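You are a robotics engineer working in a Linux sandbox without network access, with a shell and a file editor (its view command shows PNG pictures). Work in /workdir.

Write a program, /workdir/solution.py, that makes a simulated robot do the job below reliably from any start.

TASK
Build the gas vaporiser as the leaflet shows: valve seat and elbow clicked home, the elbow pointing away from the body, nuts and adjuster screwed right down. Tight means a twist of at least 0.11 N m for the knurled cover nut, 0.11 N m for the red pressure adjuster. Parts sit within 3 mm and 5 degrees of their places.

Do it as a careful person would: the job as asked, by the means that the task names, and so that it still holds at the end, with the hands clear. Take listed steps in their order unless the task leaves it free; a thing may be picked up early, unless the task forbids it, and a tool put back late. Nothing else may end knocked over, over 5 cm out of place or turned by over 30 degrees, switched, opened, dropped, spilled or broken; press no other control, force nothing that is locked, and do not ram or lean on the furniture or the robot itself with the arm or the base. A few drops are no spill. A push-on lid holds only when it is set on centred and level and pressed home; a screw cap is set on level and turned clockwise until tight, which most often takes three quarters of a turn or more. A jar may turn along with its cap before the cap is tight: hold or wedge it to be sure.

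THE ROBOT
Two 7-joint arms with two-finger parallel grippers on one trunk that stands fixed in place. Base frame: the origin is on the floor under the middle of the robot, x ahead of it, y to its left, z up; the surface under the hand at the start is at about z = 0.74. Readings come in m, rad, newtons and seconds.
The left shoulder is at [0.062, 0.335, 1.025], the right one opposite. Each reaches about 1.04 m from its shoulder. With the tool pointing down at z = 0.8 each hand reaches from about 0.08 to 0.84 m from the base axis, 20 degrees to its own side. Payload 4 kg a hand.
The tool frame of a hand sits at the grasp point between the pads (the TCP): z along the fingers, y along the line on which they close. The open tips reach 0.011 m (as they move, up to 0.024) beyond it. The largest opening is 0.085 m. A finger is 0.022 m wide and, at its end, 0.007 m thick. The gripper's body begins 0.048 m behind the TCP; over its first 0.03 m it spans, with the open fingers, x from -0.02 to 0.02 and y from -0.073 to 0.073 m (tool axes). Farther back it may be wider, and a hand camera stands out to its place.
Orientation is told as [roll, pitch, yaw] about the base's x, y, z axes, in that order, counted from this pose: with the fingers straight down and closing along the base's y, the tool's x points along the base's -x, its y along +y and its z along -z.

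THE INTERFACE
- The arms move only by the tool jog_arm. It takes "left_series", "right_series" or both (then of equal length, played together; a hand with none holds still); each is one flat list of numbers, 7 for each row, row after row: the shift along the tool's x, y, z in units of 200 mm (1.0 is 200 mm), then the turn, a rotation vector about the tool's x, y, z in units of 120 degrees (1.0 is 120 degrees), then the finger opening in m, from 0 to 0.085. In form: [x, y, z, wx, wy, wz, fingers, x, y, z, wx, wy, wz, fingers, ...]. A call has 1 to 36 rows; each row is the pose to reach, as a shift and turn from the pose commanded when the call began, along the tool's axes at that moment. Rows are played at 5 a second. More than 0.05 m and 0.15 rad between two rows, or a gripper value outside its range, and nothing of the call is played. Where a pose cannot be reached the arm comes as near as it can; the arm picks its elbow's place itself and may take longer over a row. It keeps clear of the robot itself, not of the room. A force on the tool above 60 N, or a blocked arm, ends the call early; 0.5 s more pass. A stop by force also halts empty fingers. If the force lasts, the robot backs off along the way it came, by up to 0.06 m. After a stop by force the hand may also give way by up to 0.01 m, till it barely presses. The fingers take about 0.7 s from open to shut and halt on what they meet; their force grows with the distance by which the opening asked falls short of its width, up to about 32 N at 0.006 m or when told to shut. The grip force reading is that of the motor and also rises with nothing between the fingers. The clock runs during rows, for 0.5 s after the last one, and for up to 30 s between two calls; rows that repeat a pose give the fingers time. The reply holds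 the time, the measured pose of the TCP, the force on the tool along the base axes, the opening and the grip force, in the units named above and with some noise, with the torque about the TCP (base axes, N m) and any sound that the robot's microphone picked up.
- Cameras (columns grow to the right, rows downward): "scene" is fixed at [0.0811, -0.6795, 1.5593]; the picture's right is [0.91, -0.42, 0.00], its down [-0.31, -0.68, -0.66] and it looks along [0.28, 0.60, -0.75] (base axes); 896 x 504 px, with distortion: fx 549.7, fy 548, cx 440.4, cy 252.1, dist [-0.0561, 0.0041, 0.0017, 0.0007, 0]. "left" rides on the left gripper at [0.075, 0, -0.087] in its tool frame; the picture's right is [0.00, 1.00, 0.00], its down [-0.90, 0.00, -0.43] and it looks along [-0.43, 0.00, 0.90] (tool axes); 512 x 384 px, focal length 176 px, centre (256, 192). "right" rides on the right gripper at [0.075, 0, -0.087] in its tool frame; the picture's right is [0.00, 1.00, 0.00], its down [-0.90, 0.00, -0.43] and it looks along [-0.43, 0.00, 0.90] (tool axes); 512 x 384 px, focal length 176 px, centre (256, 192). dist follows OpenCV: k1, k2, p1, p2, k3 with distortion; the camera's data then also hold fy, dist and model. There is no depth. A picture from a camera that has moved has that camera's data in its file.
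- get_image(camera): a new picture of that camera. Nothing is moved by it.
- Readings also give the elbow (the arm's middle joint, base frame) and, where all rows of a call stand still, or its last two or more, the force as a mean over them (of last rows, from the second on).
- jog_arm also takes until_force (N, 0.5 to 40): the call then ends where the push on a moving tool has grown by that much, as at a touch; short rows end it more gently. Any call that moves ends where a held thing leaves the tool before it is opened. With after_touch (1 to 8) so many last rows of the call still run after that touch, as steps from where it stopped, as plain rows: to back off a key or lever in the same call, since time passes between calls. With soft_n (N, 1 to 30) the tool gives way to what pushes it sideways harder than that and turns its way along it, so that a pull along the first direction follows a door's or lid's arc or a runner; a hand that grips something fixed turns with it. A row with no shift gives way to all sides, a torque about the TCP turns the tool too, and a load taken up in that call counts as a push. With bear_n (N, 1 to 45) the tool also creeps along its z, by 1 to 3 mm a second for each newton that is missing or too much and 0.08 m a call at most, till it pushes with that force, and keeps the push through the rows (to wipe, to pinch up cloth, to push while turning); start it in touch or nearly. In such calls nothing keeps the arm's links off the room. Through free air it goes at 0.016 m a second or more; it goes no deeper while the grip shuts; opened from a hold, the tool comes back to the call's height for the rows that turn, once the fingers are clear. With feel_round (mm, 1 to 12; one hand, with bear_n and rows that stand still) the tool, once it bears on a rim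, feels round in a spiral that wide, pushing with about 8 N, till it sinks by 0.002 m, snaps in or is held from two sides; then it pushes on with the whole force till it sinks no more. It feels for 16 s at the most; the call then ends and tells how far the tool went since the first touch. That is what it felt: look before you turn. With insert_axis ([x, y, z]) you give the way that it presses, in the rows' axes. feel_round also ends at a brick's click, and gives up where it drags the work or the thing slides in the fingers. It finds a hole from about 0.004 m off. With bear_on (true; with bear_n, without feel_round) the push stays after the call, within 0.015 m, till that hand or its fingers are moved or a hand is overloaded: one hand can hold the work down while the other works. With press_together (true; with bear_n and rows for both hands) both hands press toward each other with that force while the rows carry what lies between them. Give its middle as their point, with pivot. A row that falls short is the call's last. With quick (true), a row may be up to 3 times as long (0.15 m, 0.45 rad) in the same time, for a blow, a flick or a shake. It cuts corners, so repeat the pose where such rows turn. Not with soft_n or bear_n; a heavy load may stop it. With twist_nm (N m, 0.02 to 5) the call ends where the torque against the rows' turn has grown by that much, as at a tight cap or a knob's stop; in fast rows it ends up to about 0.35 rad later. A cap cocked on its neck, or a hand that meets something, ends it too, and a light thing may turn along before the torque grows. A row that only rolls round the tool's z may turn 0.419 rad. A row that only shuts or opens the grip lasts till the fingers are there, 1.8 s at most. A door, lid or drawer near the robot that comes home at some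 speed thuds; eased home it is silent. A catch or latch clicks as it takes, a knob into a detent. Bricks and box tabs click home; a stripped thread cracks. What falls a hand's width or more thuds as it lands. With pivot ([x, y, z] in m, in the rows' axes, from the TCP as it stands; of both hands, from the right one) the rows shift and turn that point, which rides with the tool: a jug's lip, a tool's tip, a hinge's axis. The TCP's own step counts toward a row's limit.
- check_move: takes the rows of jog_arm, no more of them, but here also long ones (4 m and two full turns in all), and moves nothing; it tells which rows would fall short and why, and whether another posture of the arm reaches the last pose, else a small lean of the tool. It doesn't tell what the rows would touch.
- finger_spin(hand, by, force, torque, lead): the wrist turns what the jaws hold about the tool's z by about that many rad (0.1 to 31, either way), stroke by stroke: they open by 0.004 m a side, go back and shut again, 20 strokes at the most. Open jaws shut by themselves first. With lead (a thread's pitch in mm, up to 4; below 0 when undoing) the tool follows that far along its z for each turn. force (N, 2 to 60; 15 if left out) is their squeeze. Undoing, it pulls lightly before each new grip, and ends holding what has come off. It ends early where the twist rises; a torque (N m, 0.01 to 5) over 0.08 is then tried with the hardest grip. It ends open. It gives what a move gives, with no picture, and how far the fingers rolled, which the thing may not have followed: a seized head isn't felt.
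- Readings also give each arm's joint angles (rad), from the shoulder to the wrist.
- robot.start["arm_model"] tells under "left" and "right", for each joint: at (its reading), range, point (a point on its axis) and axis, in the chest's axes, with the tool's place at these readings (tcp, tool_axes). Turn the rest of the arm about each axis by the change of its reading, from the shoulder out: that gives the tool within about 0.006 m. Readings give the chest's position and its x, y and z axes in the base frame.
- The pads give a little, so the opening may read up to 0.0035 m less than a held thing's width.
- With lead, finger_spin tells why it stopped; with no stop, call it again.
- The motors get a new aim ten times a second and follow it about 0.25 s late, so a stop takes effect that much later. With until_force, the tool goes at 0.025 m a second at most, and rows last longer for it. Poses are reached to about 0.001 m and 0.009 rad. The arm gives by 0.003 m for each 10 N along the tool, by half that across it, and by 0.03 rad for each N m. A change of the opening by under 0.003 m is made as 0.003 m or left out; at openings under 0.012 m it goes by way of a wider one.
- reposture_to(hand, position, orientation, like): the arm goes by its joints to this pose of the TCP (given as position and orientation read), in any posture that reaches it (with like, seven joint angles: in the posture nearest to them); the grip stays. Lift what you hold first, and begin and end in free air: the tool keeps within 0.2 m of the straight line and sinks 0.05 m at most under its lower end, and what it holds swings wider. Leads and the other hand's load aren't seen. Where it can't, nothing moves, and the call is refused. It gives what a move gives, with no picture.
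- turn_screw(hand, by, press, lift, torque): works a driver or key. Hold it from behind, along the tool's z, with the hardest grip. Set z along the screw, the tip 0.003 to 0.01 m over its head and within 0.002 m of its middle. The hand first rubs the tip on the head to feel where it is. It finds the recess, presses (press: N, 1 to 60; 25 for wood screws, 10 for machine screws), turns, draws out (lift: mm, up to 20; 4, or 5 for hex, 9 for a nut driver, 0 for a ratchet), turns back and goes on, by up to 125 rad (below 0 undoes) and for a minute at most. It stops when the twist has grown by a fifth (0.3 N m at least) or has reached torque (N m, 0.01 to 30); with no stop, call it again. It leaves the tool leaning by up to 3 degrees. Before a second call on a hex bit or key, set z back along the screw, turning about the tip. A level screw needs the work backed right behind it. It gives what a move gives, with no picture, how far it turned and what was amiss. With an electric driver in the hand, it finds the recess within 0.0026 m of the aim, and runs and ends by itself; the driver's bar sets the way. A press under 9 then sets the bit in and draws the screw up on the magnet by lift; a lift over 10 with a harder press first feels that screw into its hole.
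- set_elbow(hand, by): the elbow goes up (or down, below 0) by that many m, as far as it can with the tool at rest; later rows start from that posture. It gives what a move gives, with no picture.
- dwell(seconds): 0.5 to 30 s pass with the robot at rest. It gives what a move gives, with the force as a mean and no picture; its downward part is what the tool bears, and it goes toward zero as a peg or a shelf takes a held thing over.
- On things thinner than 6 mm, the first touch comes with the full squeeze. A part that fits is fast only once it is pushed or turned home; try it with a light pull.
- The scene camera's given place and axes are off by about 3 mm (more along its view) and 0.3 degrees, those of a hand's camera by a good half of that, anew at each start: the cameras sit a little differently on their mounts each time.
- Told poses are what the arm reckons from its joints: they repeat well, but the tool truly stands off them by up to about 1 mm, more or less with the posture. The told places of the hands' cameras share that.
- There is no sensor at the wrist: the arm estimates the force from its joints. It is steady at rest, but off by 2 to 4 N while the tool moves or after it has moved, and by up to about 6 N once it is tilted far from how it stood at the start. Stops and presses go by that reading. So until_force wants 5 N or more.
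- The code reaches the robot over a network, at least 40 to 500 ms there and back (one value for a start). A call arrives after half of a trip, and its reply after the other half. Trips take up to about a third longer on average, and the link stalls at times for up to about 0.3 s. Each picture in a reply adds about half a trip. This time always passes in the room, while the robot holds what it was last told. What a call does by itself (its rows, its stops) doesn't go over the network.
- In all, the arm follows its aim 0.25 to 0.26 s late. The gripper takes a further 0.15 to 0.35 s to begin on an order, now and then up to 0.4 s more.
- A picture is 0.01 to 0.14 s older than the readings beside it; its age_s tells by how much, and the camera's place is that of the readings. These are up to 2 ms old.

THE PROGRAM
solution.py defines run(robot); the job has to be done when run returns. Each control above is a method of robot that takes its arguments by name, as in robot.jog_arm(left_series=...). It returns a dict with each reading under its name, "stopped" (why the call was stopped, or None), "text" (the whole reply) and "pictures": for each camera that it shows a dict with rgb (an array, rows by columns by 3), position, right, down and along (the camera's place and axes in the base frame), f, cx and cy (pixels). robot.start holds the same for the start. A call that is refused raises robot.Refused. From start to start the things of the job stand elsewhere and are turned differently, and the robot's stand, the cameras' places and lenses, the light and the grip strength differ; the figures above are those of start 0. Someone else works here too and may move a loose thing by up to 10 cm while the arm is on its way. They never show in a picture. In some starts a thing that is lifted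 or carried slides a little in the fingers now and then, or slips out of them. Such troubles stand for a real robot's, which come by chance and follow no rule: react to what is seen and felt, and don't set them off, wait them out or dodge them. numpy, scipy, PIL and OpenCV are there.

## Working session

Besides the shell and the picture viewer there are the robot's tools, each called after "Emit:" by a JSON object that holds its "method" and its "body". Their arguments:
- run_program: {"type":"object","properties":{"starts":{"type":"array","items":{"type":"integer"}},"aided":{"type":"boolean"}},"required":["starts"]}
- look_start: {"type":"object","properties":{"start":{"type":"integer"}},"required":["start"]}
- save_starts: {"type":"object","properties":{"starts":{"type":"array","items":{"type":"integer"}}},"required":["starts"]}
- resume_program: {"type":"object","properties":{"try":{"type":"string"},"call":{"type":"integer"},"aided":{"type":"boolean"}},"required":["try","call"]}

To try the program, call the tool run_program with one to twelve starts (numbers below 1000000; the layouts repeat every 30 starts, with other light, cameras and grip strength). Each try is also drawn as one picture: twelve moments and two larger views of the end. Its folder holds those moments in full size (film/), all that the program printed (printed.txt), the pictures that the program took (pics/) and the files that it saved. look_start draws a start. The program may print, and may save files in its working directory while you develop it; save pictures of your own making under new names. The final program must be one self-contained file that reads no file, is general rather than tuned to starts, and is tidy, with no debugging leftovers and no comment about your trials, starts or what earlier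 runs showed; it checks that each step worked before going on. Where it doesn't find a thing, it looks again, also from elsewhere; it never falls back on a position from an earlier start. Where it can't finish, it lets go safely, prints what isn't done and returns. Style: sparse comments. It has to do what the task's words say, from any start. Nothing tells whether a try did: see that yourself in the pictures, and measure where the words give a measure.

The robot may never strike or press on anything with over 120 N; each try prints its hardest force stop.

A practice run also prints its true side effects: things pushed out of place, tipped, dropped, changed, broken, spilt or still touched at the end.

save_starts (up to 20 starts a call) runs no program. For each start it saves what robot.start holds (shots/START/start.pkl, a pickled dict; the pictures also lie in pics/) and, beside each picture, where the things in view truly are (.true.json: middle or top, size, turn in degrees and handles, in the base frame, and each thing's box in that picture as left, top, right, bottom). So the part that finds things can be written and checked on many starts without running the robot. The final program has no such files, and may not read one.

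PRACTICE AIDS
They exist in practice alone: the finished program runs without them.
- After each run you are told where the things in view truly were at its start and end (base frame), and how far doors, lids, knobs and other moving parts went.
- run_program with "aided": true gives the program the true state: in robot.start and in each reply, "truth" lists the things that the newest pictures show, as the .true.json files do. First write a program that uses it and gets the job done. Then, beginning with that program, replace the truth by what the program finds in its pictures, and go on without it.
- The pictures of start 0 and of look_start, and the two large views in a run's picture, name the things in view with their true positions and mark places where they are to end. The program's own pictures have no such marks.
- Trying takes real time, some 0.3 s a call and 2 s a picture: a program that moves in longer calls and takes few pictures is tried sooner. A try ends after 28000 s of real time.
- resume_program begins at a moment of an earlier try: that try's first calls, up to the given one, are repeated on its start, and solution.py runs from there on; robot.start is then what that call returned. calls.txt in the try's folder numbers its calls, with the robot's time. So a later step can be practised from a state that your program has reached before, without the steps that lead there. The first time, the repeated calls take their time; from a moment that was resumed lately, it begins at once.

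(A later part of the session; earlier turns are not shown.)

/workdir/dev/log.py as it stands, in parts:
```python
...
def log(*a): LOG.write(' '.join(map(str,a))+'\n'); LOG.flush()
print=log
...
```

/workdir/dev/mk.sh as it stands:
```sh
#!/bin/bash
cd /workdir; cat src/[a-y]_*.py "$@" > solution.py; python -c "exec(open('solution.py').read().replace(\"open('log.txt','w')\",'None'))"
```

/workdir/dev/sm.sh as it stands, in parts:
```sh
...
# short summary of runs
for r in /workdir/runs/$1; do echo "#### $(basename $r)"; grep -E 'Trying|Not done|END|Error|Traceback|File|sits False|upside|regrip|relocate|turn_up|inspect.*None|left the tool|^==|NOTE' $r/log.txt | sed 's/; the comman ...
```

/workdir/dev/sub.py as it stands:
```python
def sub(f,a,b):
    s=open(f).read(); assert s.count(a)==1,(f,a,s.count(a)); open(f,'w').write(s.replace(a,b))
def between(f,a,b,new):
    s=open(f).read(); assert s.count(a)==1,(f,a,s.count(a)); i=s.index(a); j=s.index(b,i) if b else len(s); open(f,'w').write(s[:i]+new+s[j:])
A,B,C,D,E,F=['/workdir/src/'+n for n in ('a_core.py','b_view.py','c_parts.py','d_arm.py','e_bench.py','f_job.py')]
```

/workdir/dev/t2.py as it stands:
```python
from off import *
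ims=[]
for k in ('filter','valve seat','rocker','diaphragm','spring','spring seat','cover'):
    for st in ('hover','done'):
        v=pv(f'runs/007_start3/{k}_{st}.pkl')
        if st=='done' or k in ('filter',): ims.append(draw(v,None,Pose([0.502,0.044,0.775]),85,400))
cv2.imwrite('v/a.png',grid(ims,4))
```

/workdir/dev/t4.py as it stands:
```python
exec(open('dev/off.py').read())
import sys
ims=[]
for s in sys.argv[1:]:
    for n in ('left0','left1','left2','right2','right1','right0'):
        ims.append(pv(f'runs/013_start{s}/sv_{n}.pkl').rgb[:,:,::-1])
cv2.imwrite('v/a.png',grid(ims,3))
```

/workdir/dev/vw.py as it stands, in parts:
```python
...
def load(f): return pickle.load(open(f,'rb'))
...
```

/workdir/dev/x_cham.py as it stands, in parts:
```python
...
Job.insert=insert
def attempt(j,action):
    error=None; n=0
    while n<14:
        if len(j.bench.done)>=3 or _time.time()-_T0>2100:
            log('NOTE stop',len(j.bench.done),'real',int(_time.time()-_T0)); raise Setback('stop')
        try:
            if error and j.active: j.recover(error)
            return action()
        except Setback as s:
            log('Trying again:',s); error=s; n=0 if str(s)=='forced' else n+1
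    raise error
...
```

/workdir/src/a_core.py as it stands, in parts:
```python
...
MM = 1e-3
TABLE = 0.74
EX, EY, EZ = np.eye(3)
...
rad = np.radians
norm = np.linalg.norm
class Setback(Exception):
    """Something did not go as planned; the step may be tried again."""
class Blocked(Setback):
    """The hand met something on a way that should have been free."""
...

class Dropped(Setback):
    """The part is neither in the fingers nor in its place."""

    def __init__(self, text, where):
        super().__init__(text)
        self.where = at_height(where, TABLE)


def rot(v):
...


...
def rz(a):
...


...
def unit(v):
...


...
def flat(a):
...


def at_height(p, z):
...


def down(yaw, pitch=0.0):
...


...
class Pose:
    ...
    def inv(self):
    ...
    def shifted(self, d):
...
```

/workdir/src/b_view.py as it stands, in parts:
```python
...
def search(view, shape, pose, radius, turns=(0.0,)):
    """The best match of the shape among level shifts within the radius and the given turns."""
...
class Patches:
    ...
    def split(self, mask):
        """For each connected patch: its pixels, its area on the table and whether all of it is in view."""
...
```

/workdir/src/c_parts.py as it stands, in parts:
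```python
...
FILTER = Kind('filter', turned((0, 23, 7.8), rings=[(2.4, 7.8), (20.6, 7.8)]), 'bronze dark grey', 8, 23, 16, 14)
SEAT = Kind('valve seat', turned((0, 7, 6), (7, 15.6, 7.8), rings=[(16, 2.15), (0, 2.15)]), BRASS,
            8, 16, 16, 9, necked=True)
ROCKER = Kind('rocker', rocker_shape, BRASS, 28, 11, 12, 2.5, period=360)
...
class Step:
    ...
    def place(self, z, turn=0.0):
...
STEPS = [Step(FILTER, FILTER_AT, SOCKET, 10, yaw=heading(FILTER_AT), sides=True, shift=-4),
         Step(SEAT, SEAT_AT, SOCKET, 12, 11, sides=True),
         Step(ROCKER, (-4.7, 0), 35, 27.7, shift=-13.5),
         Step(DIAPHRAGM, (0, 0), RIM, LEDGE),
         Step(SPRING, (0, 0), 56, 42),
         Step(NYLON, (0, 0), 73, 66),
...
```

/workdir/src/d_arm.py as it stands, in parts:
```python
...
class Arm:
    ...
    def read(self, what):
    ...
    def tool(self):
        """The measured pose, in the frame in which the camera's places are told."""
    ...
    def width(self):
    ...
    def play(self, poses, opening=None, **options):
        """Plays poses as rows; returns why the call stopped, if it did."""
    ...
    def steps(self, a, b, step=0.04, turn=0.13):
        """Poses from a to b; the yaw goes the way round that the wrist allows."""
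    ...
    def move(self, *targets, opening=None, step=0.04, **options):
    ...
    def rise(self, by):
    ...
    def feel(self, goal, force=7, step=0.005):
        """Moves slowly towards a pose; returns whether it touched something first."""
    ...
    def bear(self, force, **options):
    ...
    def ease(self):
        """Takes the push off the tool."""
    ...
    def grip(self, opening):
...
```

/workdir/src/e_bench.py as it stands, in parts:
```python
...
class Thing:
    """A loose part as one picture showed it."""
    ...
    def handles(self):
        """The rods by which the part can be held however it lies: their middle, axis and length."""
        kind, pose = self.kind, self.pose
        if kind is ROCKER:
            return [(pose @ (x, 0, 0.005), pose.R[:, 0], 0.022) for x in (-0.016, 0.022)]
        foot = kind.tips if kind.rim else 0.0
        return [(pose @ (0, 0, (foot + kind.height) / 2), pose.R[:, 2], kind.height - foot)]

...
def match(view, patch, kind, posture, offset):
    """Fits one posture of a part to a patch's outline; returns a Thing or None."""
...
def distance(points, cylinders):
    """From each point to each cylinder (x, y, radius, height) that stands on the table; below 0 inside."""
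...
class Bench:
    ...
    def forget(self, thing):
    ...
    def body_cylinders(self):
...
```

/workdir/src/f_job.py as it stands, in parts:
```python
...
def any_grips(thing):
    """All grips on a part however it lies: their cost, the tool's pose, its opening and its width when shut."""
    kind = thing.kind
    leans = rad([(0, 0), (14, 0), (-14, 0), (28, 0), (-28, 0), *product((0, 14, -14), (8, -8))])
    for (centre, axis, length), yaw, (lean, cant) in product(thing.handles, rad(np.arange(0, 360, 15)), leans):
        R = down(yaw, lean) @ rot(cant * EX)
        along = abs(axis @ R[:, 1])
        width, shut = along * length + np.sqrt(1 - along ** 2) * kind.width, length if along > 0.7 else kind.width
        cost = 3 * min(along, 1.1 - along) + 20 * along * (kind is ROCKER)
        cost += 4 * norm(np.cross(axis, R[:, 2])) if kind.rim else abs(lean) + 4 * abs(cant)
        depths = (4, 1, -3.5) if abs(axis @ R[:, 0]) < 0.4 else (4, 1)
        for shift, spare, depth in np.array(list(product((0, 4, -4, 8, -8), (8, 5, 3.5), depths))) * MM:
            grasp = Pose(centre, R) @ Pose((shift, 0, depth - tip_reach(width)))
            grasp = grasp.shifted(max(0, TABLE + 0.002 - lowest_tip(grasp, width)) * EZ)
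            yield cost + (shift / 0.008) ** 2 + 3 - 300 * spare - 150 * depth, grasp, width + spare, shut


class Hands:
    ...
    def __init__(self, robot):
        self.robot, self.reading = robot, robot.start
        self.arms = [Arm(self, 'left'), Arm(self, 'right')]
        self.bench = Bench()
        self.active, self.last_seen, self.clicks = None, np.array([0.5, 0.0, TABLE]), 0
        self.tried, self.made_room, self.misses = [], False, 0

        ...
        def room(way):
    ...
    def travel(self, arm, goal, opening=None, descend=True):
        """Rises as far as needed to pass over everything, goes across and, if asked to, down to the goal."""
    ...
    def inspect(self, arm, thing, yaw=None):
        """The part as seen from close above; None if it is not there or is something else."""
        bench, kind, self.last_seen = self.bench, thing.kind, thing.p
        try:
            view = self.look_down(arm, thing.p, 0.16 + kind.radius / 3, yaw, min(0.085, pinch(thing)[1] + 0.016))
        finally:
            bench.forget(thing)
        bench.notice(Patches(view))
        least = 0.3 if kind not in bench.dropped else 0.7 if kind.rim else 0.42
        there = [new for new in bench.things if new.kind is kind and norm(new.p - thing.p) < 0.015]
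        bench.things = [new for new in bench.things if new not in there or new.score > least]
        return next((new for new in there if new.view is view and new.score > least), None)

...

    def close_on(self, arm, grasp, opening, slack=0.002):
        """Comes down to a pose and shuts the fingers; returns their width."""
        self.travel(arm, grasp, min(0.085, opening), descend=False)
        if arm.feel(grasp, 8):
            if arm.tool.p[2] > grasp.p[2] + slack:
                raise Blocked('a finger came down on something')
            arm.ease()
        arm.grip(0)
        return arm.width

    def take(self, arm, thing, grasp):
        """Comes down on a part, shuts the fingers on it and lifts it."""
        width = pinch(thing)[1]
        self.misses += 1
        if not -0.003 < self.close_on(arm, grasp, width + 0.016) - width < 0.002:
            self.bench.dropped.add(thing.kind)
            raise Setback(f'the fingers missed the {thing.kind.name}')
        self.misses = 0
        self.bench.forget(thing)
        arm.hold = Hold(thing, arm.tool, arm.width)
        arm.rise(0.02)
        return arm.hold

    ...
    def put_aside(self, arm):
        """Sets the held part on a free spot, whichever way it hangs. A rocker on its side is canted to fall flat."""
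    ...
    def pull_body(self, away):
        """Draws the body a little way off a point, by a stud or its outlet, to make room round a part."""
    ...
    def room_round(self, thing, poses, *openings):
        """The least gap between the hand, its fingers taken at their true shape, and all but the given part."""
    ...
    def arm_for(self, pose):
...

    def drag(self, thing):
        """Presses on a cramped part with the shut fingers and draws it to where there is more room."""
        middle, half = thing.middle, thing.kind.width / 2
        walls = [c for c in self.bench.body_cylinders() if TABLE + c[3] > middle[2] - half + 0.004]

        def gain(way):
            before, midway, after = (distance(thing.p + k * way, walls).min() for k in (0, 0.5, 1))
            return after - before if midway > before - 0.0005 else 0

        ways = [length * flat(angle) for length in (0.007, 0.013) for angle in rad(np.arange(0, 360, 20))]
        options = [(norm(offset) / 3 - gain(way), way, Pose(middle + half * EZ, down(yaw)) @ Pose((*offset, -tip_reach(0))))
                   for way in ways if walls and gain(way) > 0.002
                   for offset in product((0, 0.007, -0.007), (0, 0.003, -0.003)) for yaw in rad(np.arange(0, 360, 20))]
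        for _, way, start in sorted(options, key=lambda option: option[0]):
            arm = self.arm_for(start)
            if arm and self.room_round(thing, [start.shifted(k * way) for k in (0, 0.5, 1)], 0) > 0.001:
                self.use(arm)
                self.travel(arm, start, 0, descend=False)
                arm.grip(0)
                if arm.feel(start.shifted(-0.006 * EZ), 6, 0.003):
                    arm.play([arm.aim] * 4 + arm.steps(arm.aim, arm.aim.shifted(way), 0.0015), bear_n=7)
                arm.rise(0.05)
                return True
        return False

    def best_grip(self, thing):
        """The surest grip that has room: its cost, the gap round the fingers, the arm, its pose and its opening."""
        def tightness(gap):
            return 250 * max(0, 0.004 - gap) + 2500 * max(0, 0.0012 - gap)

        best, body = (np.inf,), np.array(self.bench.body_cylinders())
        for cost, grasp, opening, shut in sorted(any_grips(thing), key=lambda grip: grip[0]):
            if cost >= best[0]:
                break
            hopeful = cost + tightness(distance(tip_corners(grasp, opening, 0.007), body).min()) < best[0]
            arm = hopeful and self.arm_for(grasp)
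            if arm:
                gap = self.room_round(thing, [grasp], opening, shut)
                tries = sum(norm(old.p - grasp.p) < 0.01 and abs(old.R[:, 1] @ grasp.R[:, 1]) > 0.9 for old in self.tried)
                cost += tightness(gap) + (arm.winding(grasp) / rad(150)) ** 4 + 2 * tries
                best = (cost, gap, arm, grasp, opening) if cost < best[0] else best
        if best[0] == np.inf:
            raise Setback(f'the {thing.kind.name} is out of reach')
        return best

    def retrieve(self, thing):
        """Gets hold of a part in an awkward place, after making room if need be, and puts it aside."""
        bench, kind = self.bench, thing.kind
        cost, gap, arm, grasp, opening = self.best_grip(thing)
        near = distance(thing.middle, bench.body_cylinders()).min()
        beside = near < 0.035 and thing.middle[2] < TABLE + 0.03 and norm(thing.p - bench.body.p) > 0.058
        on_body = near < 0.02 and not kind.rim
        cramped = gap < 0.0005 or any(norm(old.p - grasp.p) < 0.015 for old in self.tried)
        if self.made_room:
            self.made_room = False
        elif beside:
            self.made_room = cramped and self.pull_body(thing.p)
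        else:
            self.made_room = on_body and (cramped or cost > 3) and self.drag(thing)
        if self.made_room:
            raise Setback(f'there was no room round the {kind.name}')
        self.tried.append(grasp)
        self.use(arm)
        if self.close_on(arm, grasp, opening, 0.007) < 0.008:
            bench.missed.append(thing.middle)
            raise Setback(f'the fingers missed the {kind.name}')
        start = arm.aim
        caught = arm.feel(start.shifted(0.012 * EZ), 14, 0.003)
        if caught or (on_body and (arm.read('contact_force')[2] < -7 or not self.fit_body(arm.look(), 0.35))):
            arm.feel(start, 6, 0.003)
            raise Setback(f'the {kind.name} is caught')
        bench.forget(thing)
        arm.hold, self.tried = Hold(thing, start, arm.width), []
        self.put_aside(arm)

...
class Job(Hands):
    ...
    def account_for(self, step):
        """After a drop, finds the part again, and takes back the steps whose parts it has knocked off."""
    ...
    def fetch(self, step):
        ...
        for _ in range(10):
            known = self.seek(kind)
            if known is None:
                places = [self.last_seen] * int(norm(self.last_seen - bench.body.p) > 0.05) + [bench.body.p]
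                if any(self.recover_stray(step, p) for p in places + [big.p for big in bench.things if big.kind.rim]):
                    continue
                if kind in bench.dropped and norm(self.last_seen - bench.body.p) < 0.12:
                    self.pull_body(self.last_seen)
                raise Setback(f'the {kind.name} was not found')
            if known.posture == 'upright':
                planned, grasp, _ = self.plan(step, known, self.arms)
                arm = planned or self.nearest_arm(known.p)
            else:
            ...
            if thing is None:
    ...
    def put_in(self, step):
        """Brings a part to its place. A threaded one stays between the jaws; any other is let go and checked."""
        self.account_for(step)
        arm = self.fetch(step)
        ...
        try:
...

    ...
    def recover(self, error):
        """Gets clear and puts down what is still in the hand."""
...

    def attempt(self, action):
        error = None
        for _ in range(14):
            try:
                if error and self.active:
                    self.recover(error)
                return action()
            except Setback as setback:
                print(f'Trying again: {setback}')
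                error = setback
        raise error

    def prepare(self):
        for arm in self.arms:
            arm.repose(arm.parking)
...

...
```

```bash
cd /workdir; cat > /tmp/bl2.py <<'EOF'
import re,glob,numpy as np,sys
def tip_reach(width): return np.sqrt(0.0575 ** 2 - (width / 2 - 0.0055) ** 2) - 0.0334
for r in sorted(glob.glob('/workdir/runs/'+sys.argv[1]+'*')):
    L=open(r+'/log.txt').read().split('\n'); T=open(r+'/trace.txt').read().split('\n')
    t0=0
    for i,l in enumerate(L):
        m=re.match(r'== ([\d.]+)',l)
        if m: t0=float(m.group(1))
        if 'NOTE grip' in l:
            nxt=[x for x in L[i+1:i+6] if re.search('Trying|set_down',x)]
            if not nxt or 'no room' in nxt[0]: continue
            g=re.search(r'gap (\S+) open (\S+) at \((.*?)\)',l); z=float(g.group(3).split()[2]); w=float(g.group(2))
            for t in T:
                p=t.split()
                if len(p)>2 and float(p[1])>t0 and "'until_force': 8" in t:
                    zz=float(re.search(r'\[[-\d.]+, ?[-\d.]+, ?([\d.]+)\]',t).group(1))*1000-740
                    print(r[-3:],p[2][:8],f'gap {g.group(1)} plan tips {z-1000*tip_reach(w/1000):.1f} got {zz-1000*tip_reach(w/1000):.1f}',nxt[0].replace('Trying again: ','')[:22]); break
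EOF
python /tmp/bl2.py 037; cat /tmp/t2.py | head -40
```

```text
153 filter gap 1.0 plan tips 21.3 got 37.9 a finger came down on 
153 filter gap 2.4 plan tips 21.5 got 22.2 the fingers missed the
153 filter gap 2.7 plan tips 22.4 got 23.8 the fingers missed the
153 filter gap -0.9 plan tips 19.2 got 35.7 a finger came down on 
153 filter gap 1.8 plan tips 21.9 got 22.8 the fingers missed the
153 filter gap -4.3 plan tips 15.3 got 43.9 a finger came down on 
154 rocker gap 1.6 plan tips 45.8 got 44.8   set_down
154 rocker gap -1.6 plan tips 15.4 got 26.4 a finger came down on 
155 filter gap 2.7 plan tips 17.5 got 17.1   set_down
155 valve_se gap -1.8 plan tips 22.7 got 29.0 a finger came down on 
155 valve_se gap -2.2 plan tips 19.1 got 36.4 a finger came down on 
155 valve_se gap -0.8 plan tips 15.7 got 39.1 a finger came down on 
155 valve_se gap -1.2 plan tips 14.8 got 33.6 a finger came down on 
156 rocker gap -0.4 plan tips 27.3 got 26.8   set_down
156 rocker gap 2.8 plan tips 29.2 got 27.9   set_down
157 filter gap 1.9 plan tips 18.7 got 18.9   set_down
157 valve_se gap 3.9 plan tips 22.0 got 21.6   set_down
157 valve_se gap 3.1 plan tips 17.8 got 18.7   set_down
157 valve_se gap 1.8 plan tips 14.7 got 15.5   set_down
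158 filter gap 1.6 plan tips 21.2 got 20.1   set_down
158 valve_se gap 1.7 plan tips 15.7 got 15.9   set_down
158 valve_se gap 2.1 plan tips 20.7 got 18.2   set_down
159 filter gap 40.5 plan tips 7.6 got 6.3   set_down
159 filter gap 1.2 plan tips 17.8 got 16.4   set_down
159 valve_se gap 1.7 plan tips 20.2 got 18.8 the fingers missed the
159 valve_se gap 3.0 plan tips 41.4 got 40.4 the fingers missed the
159 valve_se gap 0.4 plan tips 12.1 got 11.7   set_down
160 rocker gap 1.3 plan tips 35.4 got 37.9   set_down
161 rocker gap -0.2 plan tips 11.2 got 16.7   set_down
162 filter gap 2.9 plan tips 20.6 got 19.7   set_down
162 valve_se gap -2.1 plan tips 12.0 got 20.3 a finger came down on 
162 valve_se gap -0.9 plan tips 17.5 got 36.0 a finger came down on 
162 valve_se gap 0.2 plan tips 15.9 got 16.0   set_down
163 valve_se gap 1.4 plan tips 16.9 got 16.6   set_down
163 valve_se gap -3.1 plan tips 12.7 got 33.7 a finger came down on 
163 valve_se gap -3.9 plan tips 14.3 got 39.0 a finger came down on 
163 valve_se gap -4.2 plan tips 15.5 got 44.1 a finger came down on 
163 valve_se gap -2.7 plan tips 12.2 got 38.4 a finger came down on 
163 valve_se gap -3.8 plan tips 15.9 got 39.1 a finger came down on 
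164 rocker gap 0.8 plan tips 45.1 got 44.2   set_down
164 rocker gap -5.5 plan tips 18.7 got 43.6 a finger came down on 
164 rocker gap -4.7 plan tips 19.9 got 38.5 a finger came down on 
164 rocker gap -4.4 plan tips 19.4 got 38.7 a finger came down on 
164 rocker gap -5.4 plan tips 13.8 got 38.7 a finger came down on 
exec(open('/workdir/dev/stray.py').read())
import time
class R:
    start=pickle.load(open(sorted(glob.glob('/workdir/shots/*/start.pkl'))[0],'rb')); Refused=Exception
j=Job(R); b=j.bench; b.body=Pose((0.5,0.05,TABLE),rz(rad(-90)))
class Done(Exception): pass
def use(arm): raise Done
j.use=use
rng=np.random.default_rng(int(sys.argv[1]))
def mk(kind,x,y,tilt,yaw):
    Rm=rz(yaw)@rot(tilt*EY); z=8+(kind.height/MM/2 if tilt!=np.pi/2 else 8)+0.5
    pose=b.body@Pose(np.array([x,y,z])*MM-Rm@(0,0,kind.height/2),Rm)
    spot=Pose(at_height(pose@(0,0,kind.height/2),TABLE))
    t=Thing.__new__(Thing); t.kind,t.posture,t.p,t.pose,t.score=kind,'astray',spot.p,pose,.8; t.original=t
    return t
n=0
while n<int(sys.argv[2]):
    kind=SEAT if rng.random()<0.6 else FILTER; b.done=STEPS[:1] if kind is SEAT else []
    r=rng.uniform(28,40); a=rng.uniform(0,6.3); tilt=np.pi/2*(rng.random()<0.7)
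    t=mk(kind,r*np.cos(a),r*np.sin(a),tilt,rng.uniform(0,6.3))
    P=t.pose@(np.vstack([ring(0,0,z,7.8)[0] for z in (0,8,kind.height/MM)])*MM)
    W=[c for c in b.body_cylinders() if c[3]>0.01]; d=distance(P*(1,1,0),W).min()
    if d<-0.0002 or d>0.003: continue
    n+=1; b.things=[t]; t0=time.time(); cost,gap,arm,grasp,opening=j.best_grip(t); t1=time.time()
    try: dr=j.drag(t) if gap<0.0005 or cost>3 else '-'
    except Done: dr=True
    c=grasp.inv()@t.middle
    print(kind.name[-4:],f"r{r:.0f} a{np.degrees(a):.0f} {'ly' if tilt else 'up'} c{cost:.1f} gap{gap/MM:.1f} w{opening/MM:.0f} lean{np.degrees(np.arccos(-grasp.R[2,2])):.0f} shift{c[0]/MM:.0f} depth{(tip_reach(opening)-c[2])/MM:.0f} along{abs(t.pose.R[:,2]@grasp.R[:,1]):.1f} {t1-t0:.0f}s drag {dr} {time.time()-t1:.0f}s",flush=True)
```

```bash
cd /workdir; for s in 153 163; do echo "#### $s"; tac runs/037_start$s/log.txt | sed '/forced drop/q' | tac | grep -v '^    ' | grep -vE 'NOTE retrieve|^==' | sed 's/NOTE //; s/Trying again: //' | cut -c1-110 | head -48; done
```

```text
#### 153
forced drop at (-35.2 11.6 0.0) real 429
  fell_in False
forced
  stray filter v18 s0.81 at(-26.6 24.1 17.6) tilt91 truth(-25.3 24.1 18.0) tilt90
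grip cost 4.0 gap 1.4 open 28.4 at (-20.8 18.6 44.9) z [ 0.  0. -1.] y [0.68 0.73 0.  ]
drag True
there was no room round the filter
  stray filter v22 s0.84 at(-18.1 30.0 17.1) tilt87 truth(-16.5 29.2 18.0) tilt90
grip cost 3.8 gap 1.0 open 34.1 at (-13.9 23.2 44.2) z [ 0.  0. -1.] y [0.85 0.53 0.  ]
a finger came down on something
  stray filter v26 s0.82 at(-18.1 30.0 17.4) tilt87 truth(-16.5 29.2 18.0) tilt90
grip cost 5.8 gap 1.0 open 34.3 at (-13.9 23.2 44.4) z [ 0.  0. -1.] y [0.85 0.53 0.  ]
drag True
there was no room round the filter
  stray filter v30 s0.81 at(-15.7 28.0 17.3) tilt92 truth(-14.3 27.4 18.0) tilt90
grip cost 4.9 gap 2.4 open 34.3 at (-11.4 21.2 44.4) z [ 0.  0. -1.] y [0.85 0.53 0.  ]
the fingers missed the filter
  stray filter v34 s0.68 at(14.8 27.9 16.1) tilt4 truth(-16.4 27.2 18.0) tilt90
  stray filter v37 s0.67 at(-21.1 28.3 19.8) tilt154 truth(-16.4 27.2 18.0) tilt90
grip cost 7.8 gap 1.4 open 27.5 at (-13.6 23.5 47.0) z [-0.12 -0.07 -0.99] y [ 0.84  0.52 -0.14]
drag True
there was no room round the filter
  stray filter v41 s0.67 at(-11.6 28.0 21.0) tilt98 truth(-12.5 28.3 18.0) tilt90
grip cost 5.0 gap 2.7 open 33.4 at (-4.1 15.9 45.4) z [-0.13  0.21 -0.97] y [0.85 0.53 0.  ]
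the fingers missed the filter
  stray filter v45 s0.81 at(-9.6 32.4 16.4) tilt91 truth(-8.6 31.8 18.0) tilt90
grip cost 10.8 gap -2.0 open 35.8 at (-8.4 28.6 38.8) z [ 0.  0. -1.] y [0.96 0.29 0.  ]
drag True
there was no room round the filter
  stray filter v49 s0.64 at(4.8 24.8 48.6) tilt151 truth(-9.3 30.9 18.0) tilt90
  stray filter v52 s0.80 at(-10.1 31.4 17.7) tilt96 truth(-9.3 30.9 18.0) tilt90
grip cost 11.2 gap -0.9 open 33.9 at (-2.5 19.3 42.1) z [-0.13  0.21 -0.97] y [0.85 0.53 0.  ]
a finger came down on something
  stray filter v56 s0.81 at(-10.1 31.5 17.1) tilt84 truth(-9.4 30.9 18.0) tilt90
grip cost 13.4 gap -1.2 open 32.7 at (-8.9 27.7 39.6) z [ 0.  0. -1.] y [0.96 0.29 0.  ]
drag True
there was no room round the filter
  stray filter v60 s0.83 at(-14.9 25.5 17.7) tilt87 truth(-13.7 24.7 18.0) tilt90
grip cost 8.3 gap 1.8 open 34.1 at (-12.8 22.1 44.8) z [ 0.  0. -1.] y [0.85 0.53 0.  ]
the fingers missed the filter
  stray filter v64 s0.63 at(15.0 29.0 16.0) tilt3 truth(-17.3 26.6 18.0) tilt90
  stray filter v67 s0.69 at(-22.7 28.4 11.2) tilt107 truth(-17.1 26.6 18.0) tilt90
grip cost 17.5 gap -4.3 open 34.8 at (-26.2 30.3 38.2) z [ 0.  0. -1.] y [0.47 0.88 0.  ]
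drag False
a finger came down on something
stop 0 real 2123
Not done: filter, valve seat, rocker, diaphragm, spring, spring seat, cover, nut, nut, nut, nut, adjuster, elb
END 666.2 done 0 real 2126
#### 163
forced drop at (-26.6 30.4 0.0) real 549
  fell_in False
forced
  stray valve seat v31 s0.76 at(-12.1 31.1 16.7) tilt75 truth(-11.5 29.4 17.0) tilt90
grip cost 14.1 gap -2.6 open 19.8 at (-15.5 21.7 37.8) z [ 0.14  0.24 -0.96] y [ 0.99 -0.05  0.14]
drag True
there was no room round the valve seat
  stray valve seat v35 s0.76 at(-11.7 29.6 16.5) tilt90 truth(-11.8 29.4 17.0) tilt90
grip cost 14.2 gap -3.1 open 19.6 at (-11.8 25.6 36.6) z [ 0.  0. -1.] y [ 1.   -0.02  0.  ]
a finger came down on something
  stray valve seat v39 s0.77 at(-11.5 30.1 17.8) tilt88 truth(-11.2 29.8 17.0) tilt90
grip cost 15.8 gap -3.9 open 30.6 at (-11.5 30.1 37.6) z [ 0.  0. -1.] y [0.72 0.69 0.  ]
drag False
a finger came down on something
  stray valve seat v43 s0.76 at(-11.0 31.5 17.1) tilt73 truth(-11.1 29.7 17.0) tilt90
grip cost 16.3 gap -4.2 open 28.9 at (-7.1 32.5 37.0) z [ 0.  0. -1.] y [ 0.24 -0.97  0.  ]
drag True
there was no room round the valve seat
  stray valve seat v47 s0.77 at(-11.3 30.0 16.2) tilt89 truth(-12.8 30.5 17.0) tilt90
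grip cost 16.7 gap -4.2 open 24.9 at (-15.3 30.1 39.2) z [ 0.  0. -1.] y [0.02 1.   0.  ]
a finger came down on something
  stray valve seat v51 s0.75 at(-11.5 30.4 17.2) tilt89 truth(-12.5 30.8 17.0) tilt90
grip cost 15.9 gap -2.5 open 19.6 at (-14.9 21.0 38.4) z [ 0.14  0.24 -0.96] y [ 0.99 -0.06  0.14]
drag True
there was no room round the valve seat
  stray valve seat v55 s0.76 at(-10.8 30.6 15.8) tilt91 truth(-12.6 30.7 17.0) tilt90
grip cost 17.0 gap -2.7 open 21.6 at (-14.5 17.8 36.1) z [ 0.07  0.23 -0.97] y [ 0.96 -0.28  0.  ]
a finger came down on something
  stray valve seat v59 s0.75 at(-11.6 30.8 17.1) tilt82 truth(-12.3 30.8 17.0) tilt90
grip cost 18.1 gap -3.9 open 30.5 at (-11.6 30.8 39.9) z [ 0.  0. -1.] y [0.72 0.69 0.  ]
drag True
there was no room round the valve seat
  stray valve seat v63 s0.76 at(-11.5 30.5 16.4) tilt89 truth(-12.5 30.7 17.0) tilt90
grip cost 18.1 gap -3.8 open 30.6 at (-11.5 30.5 39.2) z [ 0.  0. -1.] y [0.72 0.69 0.  ]
a finger came down on something
stop 1 real 2192
Not done: valve seat, rocker, diaphragm, spring, spring seat, cover, nut, nut, nut, nut, adjuster, elbow (stop
END 728.7 done 1 real 2195
```

```bash
cd /workdir; cp -r src /tmp/src_bak8; cat > /tmp/t3.py <<'EOF'
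exec(open('/workdir/dev/stray.py').read())
import time
class R:
    start=pickle.load(open(sorted(glob.glob('/workdir/shots/*/start.pkl'))[0],'rb')); Refused=Exception
j=Job(R); b=j.bench; b.body=Pose((0.5,0.05,TABLE),rz(rad(-90)))
class Done(Exception): pass
def use(arm): raise Done
j.use=use
def mk(kind,c,Rm):
    pose=b.body@Pose(np.array(c)*MM-Rm@(0,0,kind.height/2),Rm)
    spot=Pose(at_height(pose@(0,0,kind.height/2),TABLE))
    t=Thing.__new__(Thing); t.kind,t.posture,t.p,t.pose,t.score=kind,'astray',spot.p,pose,.8; t.original=t
    return t
cases=[]
for c,a,roll in (((-18,25.1,21),33,62),((-12.5,14.5,21),95,105),((-13.5,-11.2,22),90,112),((16,0,15),90,0)):
    for f in (0,180): cases.append((ROCKER,c,rz(rad(a+f))@rot(rad(roll)*EX),a+f))
for c in ((29.6,7.3,17),(-11.8,29.8,17),(-15,-33,17)):
    for a in (0,45,90,135): cases.append((SEAT,c,rz(rad(a))@rot(np.pi/2*EY),a))
for kind,c,Rm,a in cases[int(sys.argv[1])::2]:
    b.done=STEPS[:1] if kind is SEAT else STEPS[:2]
    t=mk(kind,c,Rm); b.things=[t]; t0=time.time(); cost,gap,arm,grasp,opening=j.best_grip(t); t1=time.time()
    q=grasp.inv()@t.middle; ax=t.pose.R[:,0 if kind is ROCKER else 2]
    print(kind.name[-4:],c,a,f"c{cost:.1f} gap{gap/MM:.1f} w{opening/MM:.0f} lean{np.degrees(np.arcsin(grasp.R[2,0])):.0f} cant{np.degrees(np.arcsin(grasp.R[2,1])):.0f} shift{q[0]/MM:.0f} depth{(tip_reach(opening)-q[2])/MM:.0f} along{abs(ax@grasp.R[:,1]):.1f} {t1-t0:.0f}s",flush=True)
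EOF
head -20 dev/stray.py | cut -c1-200; bash dev/mk.sh; (python /tmp/t3.py 0 > /tmp/o0 & python /tmp/t3.py 1 > /tmp/o1; wait); sort /tmp/o0 /tmp/o1
```

```text
exec(open('/workdir/dev/off.py').read())
NAMES={'filter':'bronze filter thimble','valve seat':'brass valve seat','rocker':'valve rocker','diaphragm':'orange bossed diaphragm','spring':'blue main spring','spring seat':'nylon spring seat','cov
def cases(pattern,kinds=None):
    """distinct true stray states with their pictures"""
    seen=set()
    for r in sorted(glob.glob('/workdir/runs/'+pattern)):
        run=r.split('/')[-1]
        try: S=pickle.load(open(r+'/strays.pkl','rb'))
        except FileNotFoundError: continue
        for s in S:
            if kinds and s['kind'] not in kinds: continue
            V=[lv(run,n) for n in s['views']]; b=V[0].b; kind=KN[s['kind']]
            done=[b.body@st.place(st.home+kind.height/2).p for st in b.done if st.kind is kind]
            T=[t for v in V for t in v.d['truth'] if t['name']==NAMES[kind.name] and all(norm(np.array(t['centre'])-p)>0.012 for p in done)]
            if not T: continue
            t=min(T,key=lambda t:norm(np.array(t['centre'][:2])-s['around'][:2])); key=(run,kind.name,tuple(np.round(np.array(t['centre'])/0.012)))
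            if key in seen or norm(np.array(t['centre'][:2])-s['around'][:2])>0.1: continue
            seen.add(key)
            b.things=[]
            for k,po,p,pp,pR,sc in s['things']:
cker (-12.5, 14.5, 21) 275 c11.7 gap-1.3 w17 lean14 cant-8 shift-12 depth5 along0.1 3s
cker (-12.5, 14.5, 21) 95 c17.3 gap-3.2 w18 lean14 cant-8 shift-13 depth6 along0.1 8s
cker (-13.5, -11.2, 22) 270 c6.2 gap0.4 w16 lean0 cant-8 shift14 depth1 along0.0 1s
cker (-13.5, -11.2, 22) 90 c6.9 gap-1.0 w20 lean0 cant0 shift12 depth4 along0.0 1s
cker (-18, 25.1, 21) 213 c17.9 gap-4.5 w21 lean0 cant0 shift-12 depth4 along0.1 4s
cker (-18, 25.1, 21) 33 c19.6 gap-4.9 w21 lean0 cant0 shift-14 depth4 along0.1 5s
cker (16, 0, 15) 270 c9.4 gap-1.7 w20 lean0 cant0 shift18 depth1 along0.0 3s
cker (16, 0, 15) 90 c6.9 gap-0.8 w20 lean0 cant0 shift12 depth1 along0.0 1s
seat (-11.8, 29.8, 17) 0 c15.2 gap-3.4 w20 lean0 cant0 shift4 depth4 along1.0 8s
seat (-11.8, 29.8, 17) 135 c13.1 gap-3.1 w24 lean0 cant0 shift4 depth1 along0.0 4s
seat (-11.8, 29.8, 17) 45 c13.4 gap-3.1 w24 lean0 cant0 shift4 depth1 along1.0 4s
seat (-11.8, 29.8, 17) 90 c14.0 gap-2.6 w20 lean14 cant8 shift4 depth1 along0.0 6s
seat (-15, -33, 17) 0 c6.1 gap0.4 w28 lean-14 cant-8 shift-8 depth-4 along0.9 2s
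seat (-15, -33, 17) 135 c4.7 gap1.1 w23 lean0 cant0 shift-8 depth-4 along1.0 2s
seat (-15, -33, 17) 45 c7.8 gap-0.6 w28 lean0 cant0 shift-8 depth1 along0.3 4s
seat (-15, -33, 17) 90 c7.2 gap0.4 w23 lean0 cant-8 shift-8 depth1 along0.3 4s
seat (29.6, 7.3, 17) 0 c11.1 gap-1.9 w20 lean0 cant0 shift0 depth1 along0.0 2s
seat (29.6, 7.3, 17) 135 c13.0 gap-2.2 w20 lean0 cant0 shift8 depth1 along1.0 6s
seat (29.6, 7.3, 17) 45 c12.7 gap-2.2 w20 lean0 cant0 shift8 depth1 along0.0 5s
seat (29.6, 7.3, 17) 90 c11.4 gap-1.9 w20 lean0 cant0 shift0 depth1 along1.0 3s
```

```bash
cd /workdir; python - <<'EOF'
exec(open('dev/sub.py').read())
sub(F,"leans = rad([(0, 0), (14, 0), (-14, 0), (28, 0), (-28, 0), *product((0, 14, -14), (8, -8))])","leans = rad(list(product((0, 14, -14, 28, -28), (0, 8, -8, 16, -16, 24, -24))))")
sub(E,"for x in (-0.016, 0.022)]","for x in (-0.016, 0.022) + (0, 0.008) * int(abs(pose.R[2, 1]) > 0.7)]")
EOF
bash dev/mk.sh; (python /tmp/t3.py 0 > /tmp/o0 & python /tmp/t3.py 1 > /tmp/o1; wait); sort /tmp/o0 /tmp/o1
```

```text
cker (-12.5, 14.5, 21) 275 c11.7 gap-1.3 w17 lean14 cant-8 shift-12 depth5 along0.1 18s
cker (-12.5, 14.5, 21) 95 c10.7 gap-1.0 w17 lean14 cant-8 shift-12 depth3 along0.1 14s
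cker (-13.5, -11.2, 22) 270 c6.2 gap0.4 w16 lean0 cant-8 shift14 depth1 along0.0 6s
cker (-13.5, -11.2, 22) 90 c6.9 gap-1.0 w20 lean0 cant0 shift12 depth4 along0.0 7s
cker (-18, 25.1, 21) 213 c15.0 gap-2.5 w16 lean-28 cant-21 shift4 depth1 along0.0 15s
cker (-18, 25.1, 21) 33 c16.2 gap-3.9 w21 lean0 cant0 shift-4 depth4 along0.1 15s
cker (16, 0, 15) 270 c9.4 gap-1.7 w20 lean0 cant0 shift18 depth1 along0.0 3s
cker (16, 0, 15) 90 c6.9 gap-0.8 w20 lean0 cant0 shift12 depth1 along0.0 3s
seat (-11.8, 29.8, 17) 0 c15.2 gap-3.4 w20 lean0 cant0 shift4 depth4 along1.0 12s
seat (-11.8, 29.8, 17) 135 c13.1 gap-3.1 w24 lean0 cant0 shift4 depth1 along0.0 5s
seat (-11.8, 29.8, 17) 45 c13.4 gap-3.1 w24 lean0 cant0 shift4 depth1 along1.0 5s
seat (-11.8, 29.8, 17) 90 c14.0 gap-2.6 w20 lean14 cant8 shift4 depth1 along0.0 14s
seat (-15, -33, 17) 0 c6.1 gap0.4 w28 lean-14 cant-8 shift-8 depth-4 along0.9 6s
seat (-15, -33, 17) 135 c4.7 gap1.1 w23 lean0 cant0 shift-8 depth-4 along1.0 4s
seat (-15, -33, 17) 45 c7.8 gap-0.6 w28 lean0 cant0 shift-8 depth1 along0.3 5s
seat (-15, -33, 17) 90 c7.2 gap0.4 w23 lean0 cant-8 shift-8 depth1 along0.3 7s
seat (29.6, 7.3, 17) 0 c11.1 gap-1.9 w20 lean0 cant0 shift0 depth1 along0.0 4s
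seat (29.6, 7.3, 17) 135 c13.0 gap-2.2 w20 lean0 cant0 shift8 depth1 along1.0 7s
seat (29.6, 7.3, 17) 45 c12.7 gap-2.2 w20 lean0 cant0 shift8 depth1 along0.0 6s
seat (29.6, 7.3, 17) 90 c11.4 gap-1.9 w20 lean0 cant0 shift0 depth1 along1.0 4s
```

```bash
cd /workdir; python - <<'EOF'
exec(open('dev/sub.py').read())
sub(F,"leans = rad(list(product((0, 14, -14, 28, -28), (0, 8, -8, 16, -16, 24, -24))))","leans = rad(list(product((0, 14, -14, 28, -28), (0, 8, -8, 16, -16))))")
EOF
bash dev/mk.sh; sed 's/b.done=STEPS\[:1\] if kind is SEAT else STEPS\[:2\]/b.done=[] if kind is SEAT else STEPS[1:2]/' /tmp/t3.py > /tmp/t4.py; (python /tmp/t4.py 0 > /tmp/o0 & python /tmp/t4.py 1 > /tmp/o1; wait); sort /tmp/o0 /tmp/o1
```

```text
cker (-12.5, 14.5, 21) 275 c7.8 gap0.8 w19 lean0 cant0 shift-12 depth1 along0.2 7s
cker (-12.5, 14.5, 21) 95 c9.2 gap-0.4 w24 lean0 cant0 shift-8 depth4 along0.2 8s
cker (-13.5, -11.2, 22) 270 c6.2 gap0.4 w16 lean0 cant-8 shift14 depth1 along0.0 6s
cker (-13.5, -11.2, 22) 90 c6.9 gap-1.0 w20 lean0 cant0 shift12 depth4 along0.0 6s
cker (-18, 25.1, 21) 213 c16.1 gap-3.0 w16 lean-14 cant16 shift4 depth1 along0.0 11s
cker (-18, 25.1, 21) 33 c16.2 gap-3.9 w21 lean0 cant0 shift-4 depth4 along0.1 10s
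cker (16, 0, 15) 270 c9.4 gap-1.7 w20 lean0 cant0 shift18 depth1 along0.0 4s
cker (16, 0, 15) 90 c6.9 gap-0.8 w20 lean0 cant0 shift12 depth1 along0.0 3s
seat (-11.8, 29.8, 17) 0 c3.8 gap1.3 w23 lean0 cant0 shift4 depth-4 along1.0 2s
seat (-11.8, 29.8, 17) 135 c8.5 gap-1.1 w28 lean0 cant0 shift4 depth1 along0.3 3s
seat (-11.8, 29.8, 17) 45 c4.2 gap1.1 w23 lean0 cant0 shift4 depth-4 along1.0 2s
seat (-11.8, 29.8, 17) 90 c8.5 gap-1.1 w28 lean0 cant0 shift4 depth1 along0.3 4s
seat (-15, -33, 17) 0 c6.1 gap0.4 w28 lean-14 cant-8 shift-8 depth-4 along0.9 4s
seat (-15, -33, 17) 135 c4.7 gap1.1 w23 lean0 cant0 shift-8 depth-4 along1.0 3s
seat (-15, -33, 17) 45 c7.8 gap-0.6 w28 lean0 cant0 shift-8 depth1 along0.3 5s
seat (-15, -33, 17) 90 c7.2 gap0.4 w23 lean0 cant-8 shift-8 depth1 along0.3 6s
seat (29.6, 7.3, 17) 0 c3.4 gap0.7 w24 lean0 cant8 shift-4 depth1 along0.0 2s
seat (29.6, 7.3, 17) 135 c4.9 gap1.0 w23 lean0 cant8 shift4 depth-4 along1.0 3s
seat (29.6, 7.3, 17) 45 c5.1 gap0.8 w31 lean0 cant8 shift-8 depth0 along0.7 3s
seat (29.6, 7.3, 17) 90 c2.1 gap2.9 w28 lean0 cant0 shift4 depth-4 along1.0 1s
```

```bash
cd /workdir; python - <<'EOF'
exec(open('dev/sub.py').read())
sub(F,"leans = rad(list(product((0, 14, -14, 28, -28), (0, 8, -8, 16, -16))))","leans = rad([(28, 0), (-28, 0), (0, 16), (0, -16), *product((0, 14, -14), (0, 8, -8))])")
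sub(F,"""        depths = (4, 1, -3.5) if abs(axis @ R[:, 0]) < 0.4 else (4, 1)
        for shift, spare, depth in np.array(list(product((0, 4, -4, 8, -8), (8, 5, 3.5), depths))) * MM:
""","""        holds = [*product((0, 4, -4, 8, -8), (4, 1)), *product((0, 4, -4), [-2] * bool(abs(axis @ R[:, 0]) < 0.4))]
        for (shift, depth), spare in product(np.array(holds) * MM, (0.008, 0.005, 0.0035)):
""")
sub(F,"self.tried, self.made_room, self.misses = [], False, 0","self.tried, self.dragged, self.made_room, self.misses = [], [], 0, 0")
between(F,"    def close_on(","    def take(",'''    def close_on(self, arm, grasp, opening, slack=0.002, grope=False):
        """Comes down to a pose, if told to by feeling round for the gap, and shuts the fingers; returns their width."""
        self.travel(arm, grasp, min(0.085, opening), descend=False)
        if arm.feel(grasp, 8):
            if grope and arm.tool.p[2] > grasp.p[2] + 0.003:
                arm.bear(8, feel_round=3)
                arm.move(arm.aim.shifted(max(0, grasp.p[2] - arm.aim.p[2]) * EZ))
            if arm.tool.p[2] > grasp.p[2] + slack:
                raise Blocked('a finger came down on something')
            arm.ease()
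        arm.grip(0)
        return arm.width

''')
between(F,"    def drag(","    def best_grip(",'''    def drag(self, thing):
        """Presses on a cramped part with the shut fingers and draws it to where there is more room."""
        middle, half = thing.middle, thing.kind.width / 2
        walls = [c for c in self.bench.body_cylinders() if TABLE + c[3] > middle[2] - half + 0.004]

        def gain(way):  # a rolling part goes half as far as the fingers
            before, midway, after = (distance(thing.p + k * way, walls).min() for k in (0, 0.25, 0.5))
            in_vain = sum(norm(p - thing.p) < 0.004 and unit(way) @ unit(old) > 0.9 for p, old in self.dragged)
            return (after - before) / (1 + in_vain) if midway > before - 0.0005 else 0

        ways = [length * flat(angle) for length in (0.011, 0.016, 0.023) for angle in rad(np.arange(0, 360, 20))]
        starts = [(norm((x, y)), Pose(middle + half * EZ, down(yaw)) @ Pose((x, y, -tip_reach(0))))
                  for x, y, yaw in product((0, 0.007, -0.007), (0, 0.003, -0.003), rad(np.arange(0, 360, 20)))]
        gains = [(gain(way), way) for way in ways if walls]
        options = [(off / 4 - gained, way, start) for gained, way in gains if gained > 0.0015 for off, start in starts]
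        for _, way, start in sorted(options, key=lambda option: option[0]):
            arm = self.arm_for(start)
            if arm and self.room_round(thing, [start.shifted(k * way) for k in (0, 0.4, 0.8)], 0) > 0.0005:
                self.use(arm)
                self.dragged.append((thing.p, way))
                self.travel(arm, start, 0, descend=False)
                arm.grip(0)
                if arm.feel(start.shifted(-0.006 * EZ), 6, 0.003):
                    arm.play([arm.aim] * 4 + arm.steps(arm.aim, arm.aim.shifted(way), 0.0015), bear_n=6)
                arm.rise(0.05)
                return True
        return False

    def lift_filter(self, thing):
        """Takes the filter out again if it leaves the fingers no room beside a part."""
        bench, step = self.bench, STEPS[0]
        standing = Thing(FILTER, 'upright', bench.body @ step.place(0), Pose(step.rest * EZ), 1.0, thing.view)
        if bench.stage != 'empty' or step not in bench.done or norm(standing.p - thing.p) > 0.04:
            return False
        for side in (0, np.pi):
            grasp = standing.pose @ Pose((step.shift, 0, 0.017 + tip_reach(FILTER.width)), down(side))
            arm = self.arm_for(grasp)
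            if arm:
                self.use(arm)
                self.take(arm, standing, grasp)
                bench.done.remove(step)
                self.put_aside(arm)
                return True
        return False

''')
between(F,"        cramped = gap < 0.0005 or any(","            bench.missed.append(thing.middle)",'''        hopeless = gap < -0.0005
        cramped = gap < 0.0003 or any(norm(old.p - grasp.p) < 0.015 for old in self.tried)
        if cramped and self.made_room < (3 if hopeless else 1) and (beside or on_body):
            moves = [self.drag, self.lift_filter][::-1 if self.made_room else 1][:1 + hopeless]
            if self.pull_body(thing.p) if beside else any(move(thing) for move in moves):
                self.made_room += 1
                raise Setback(f'there was no room round the {kind.name}')
        self.made_room = 0
        self.tried.append(grasp)
        self.use(arm)
        inside = bench.stage == 'empty' and norm(thing.p - bench.body.p) < 0.046
        if self.close_on(arm, grasp, opening, 0.004 if inside else 0.007, inside) < 0.008:
''')
sub(F,"cost, gap, arm, grasp, opening = self.best_grip(thing)","_, gap, arm, grasp, opening = self.best_grip(thing)")
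EOF
grep -n "self.lost" src/f_job.py
```

```text
506:        self.lost = None  # where the present step's part was dropped, till it is found
546:            self.lost = around if self.lost is None else self.lost
553:        self.lost = None
559:        if self.lost is not None:
560:            arm, self.last_seen = self.nearest_arm(self.lost), self.lost
563:            bench.notice(Patches(self.look_down(arm, self.lost, 0.2, opening=0.085)))
566:                self.recover_stray(step, self.lost)
567:            self.lost = None
572:                self.lost = bench.body.p
841:            arm.hold, self.seat, self.lost = None, None, error.where
842:            self.shaken |= norm(self.lost - self.bench.body.p) < 0.08 + self.step.kind.radius
851:            self.lost = None
855:                self.lost = at_height(arm.tool.p, TABLE)
```

```bash
cd /workdir; python - <<'EOF'
exec(open('dev/sub.py').read())
sub(F,"""            moves = [self.drag, self.lift_filter][::-1 if self.made_room else 1][:1 + hopeless]
            if self.pull_body(thing.p) if beside else any(move(thing) for move in moves):
""","""            moves = [self.drag, self.lift_filter] if hopeless else [self.drag]
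            if self.made_room:
                moves.reverse()
            if self.pull_body(thing.p) if beside else any(move(thing) for move in moves):
""")
sub(F,"""                self.take(arm, standing, grasp)
                bench.done.remove(step)
""","""                bench.done.remove(step)
                self.take(arm, standing, grasp)
""")
sub(F,"""        self.lost = None  # where the present step's part was dropped, till it is found
""","""        self.lost = None  # where a part was dropped, till it is found
        self.sought = None  # the step of a part that is being got out of an awkward place
""")
sub(F,"""            self.lost = around if self.lost is None else self.lost
""","""            self.lost, self.sought = around if self.lost is None else self.lost, step
""")
sub(F,"""                bench.forget(thing)
        self.lost = None
        return thing
""","""                bench.forget(thing)
        self.lost = self.sought = None
        return thing
""")
sub(F,"""            self.lost = None
        if self.shaken and""","""        self.lost = self.sought = None
        if self.shaken and""")
sub(F,"self.account_for(step)","self.account_for(self.sought or step)")
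sub(F,"raise Setback(f'the {kind.name} was not found')","raise Missing(f'the {kind.name} was not found')")
between(F,"    def attempt(","    def prepare(",'''    def attempt(self, action):
        error, patience = None, 22
        while patience > 0:
            try:
                if error and self.active:
                    self.recover(error)
                return action()
            except Setback as setback:
                print(f'Trying again: {setback}')
                error = setback
                patience -= 4 if isinstance(error, Missing) else 1
        raise error

''')
sub(A,'''class Dropped(Setback):''','''class Missing(Setback):
    """A search of the whole bench did not find the part."""


class Dropped(Setback):''')
EOF
awk 'length>125 {print FILENAME": "FNR": "length}' src/*.py; bash dev/mk.sh; cat > /tmp/t5.py <<'EOF'
exec(open('/tmp/t3.py').read().split('for kind,c,Rm,a in cases')[0])
for kind,c,Rm,a in cases[int(sys.argv[1])::4]:
    b.done=STEPS[:1] if kind is SEAT else STEPS[:2]
    t=mk(kind,c,Rm); b.things=[t]; t0=time.time(); j.dragged=[]
    def use(arm): pass
    def travel(*a,**k): raise Done
    j.use=use; j.travel=travel; out=[]
    for k in range(2):
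        try: j.drag(t); out.append('none')
        except Done: out.append((b.body.R.T@j.dragged[-1][1]/MM).round()[:2].tolist())
    print(kind.name[-4:],c,a,out,f'{time.time()-t0:.0f}s',flush=True)
EOF
(python /tmp/t5.py 0 > /tmp/o0 & python /tmp/t5.py 2 > /tmp/o1; wait); sort /tmp/o0 /tmp/o1
```

```text
src/e_bench.py: 32: 133
cker (-12.5, 14.5, 21) 95 [[5.0, 15.0], [-11.0, 2.0]] 19s
cker (-13.5, -11.2, 22) 90 [[-5.0, -15.0], [-10.0, -5.0]] 6s
cker (-18, 25.1, 21) 33 ['none', 'none'] 0s
cker (16, 0, 15) 90 [[11.0, -2.0], [10.0, 6.0]] 8s
seat (-11.8, 29.8, 17) 0 [[-7.0, -8.0], 'none'] 0s
seat (-11.8, 29.8, 17) 90 [[-7.0, -8.0], 'none'] 0s
seat (-15, -33, 17) 0 [[-5.0, 15.0], [23.0, 4.0]] 6s
seat (-15, -33, 17) 90 [[-5.0, 15.0], [23.0, 4.0]] 6s
seat (29.6, 7.3, 17) 0 [[-5.0, -15.0], [-5.0, -15.0]] 0s
seat (29.6, 7.3, 17) 90 [[-5.0, -15.0], [-5.0, -15.0]] 0s
```

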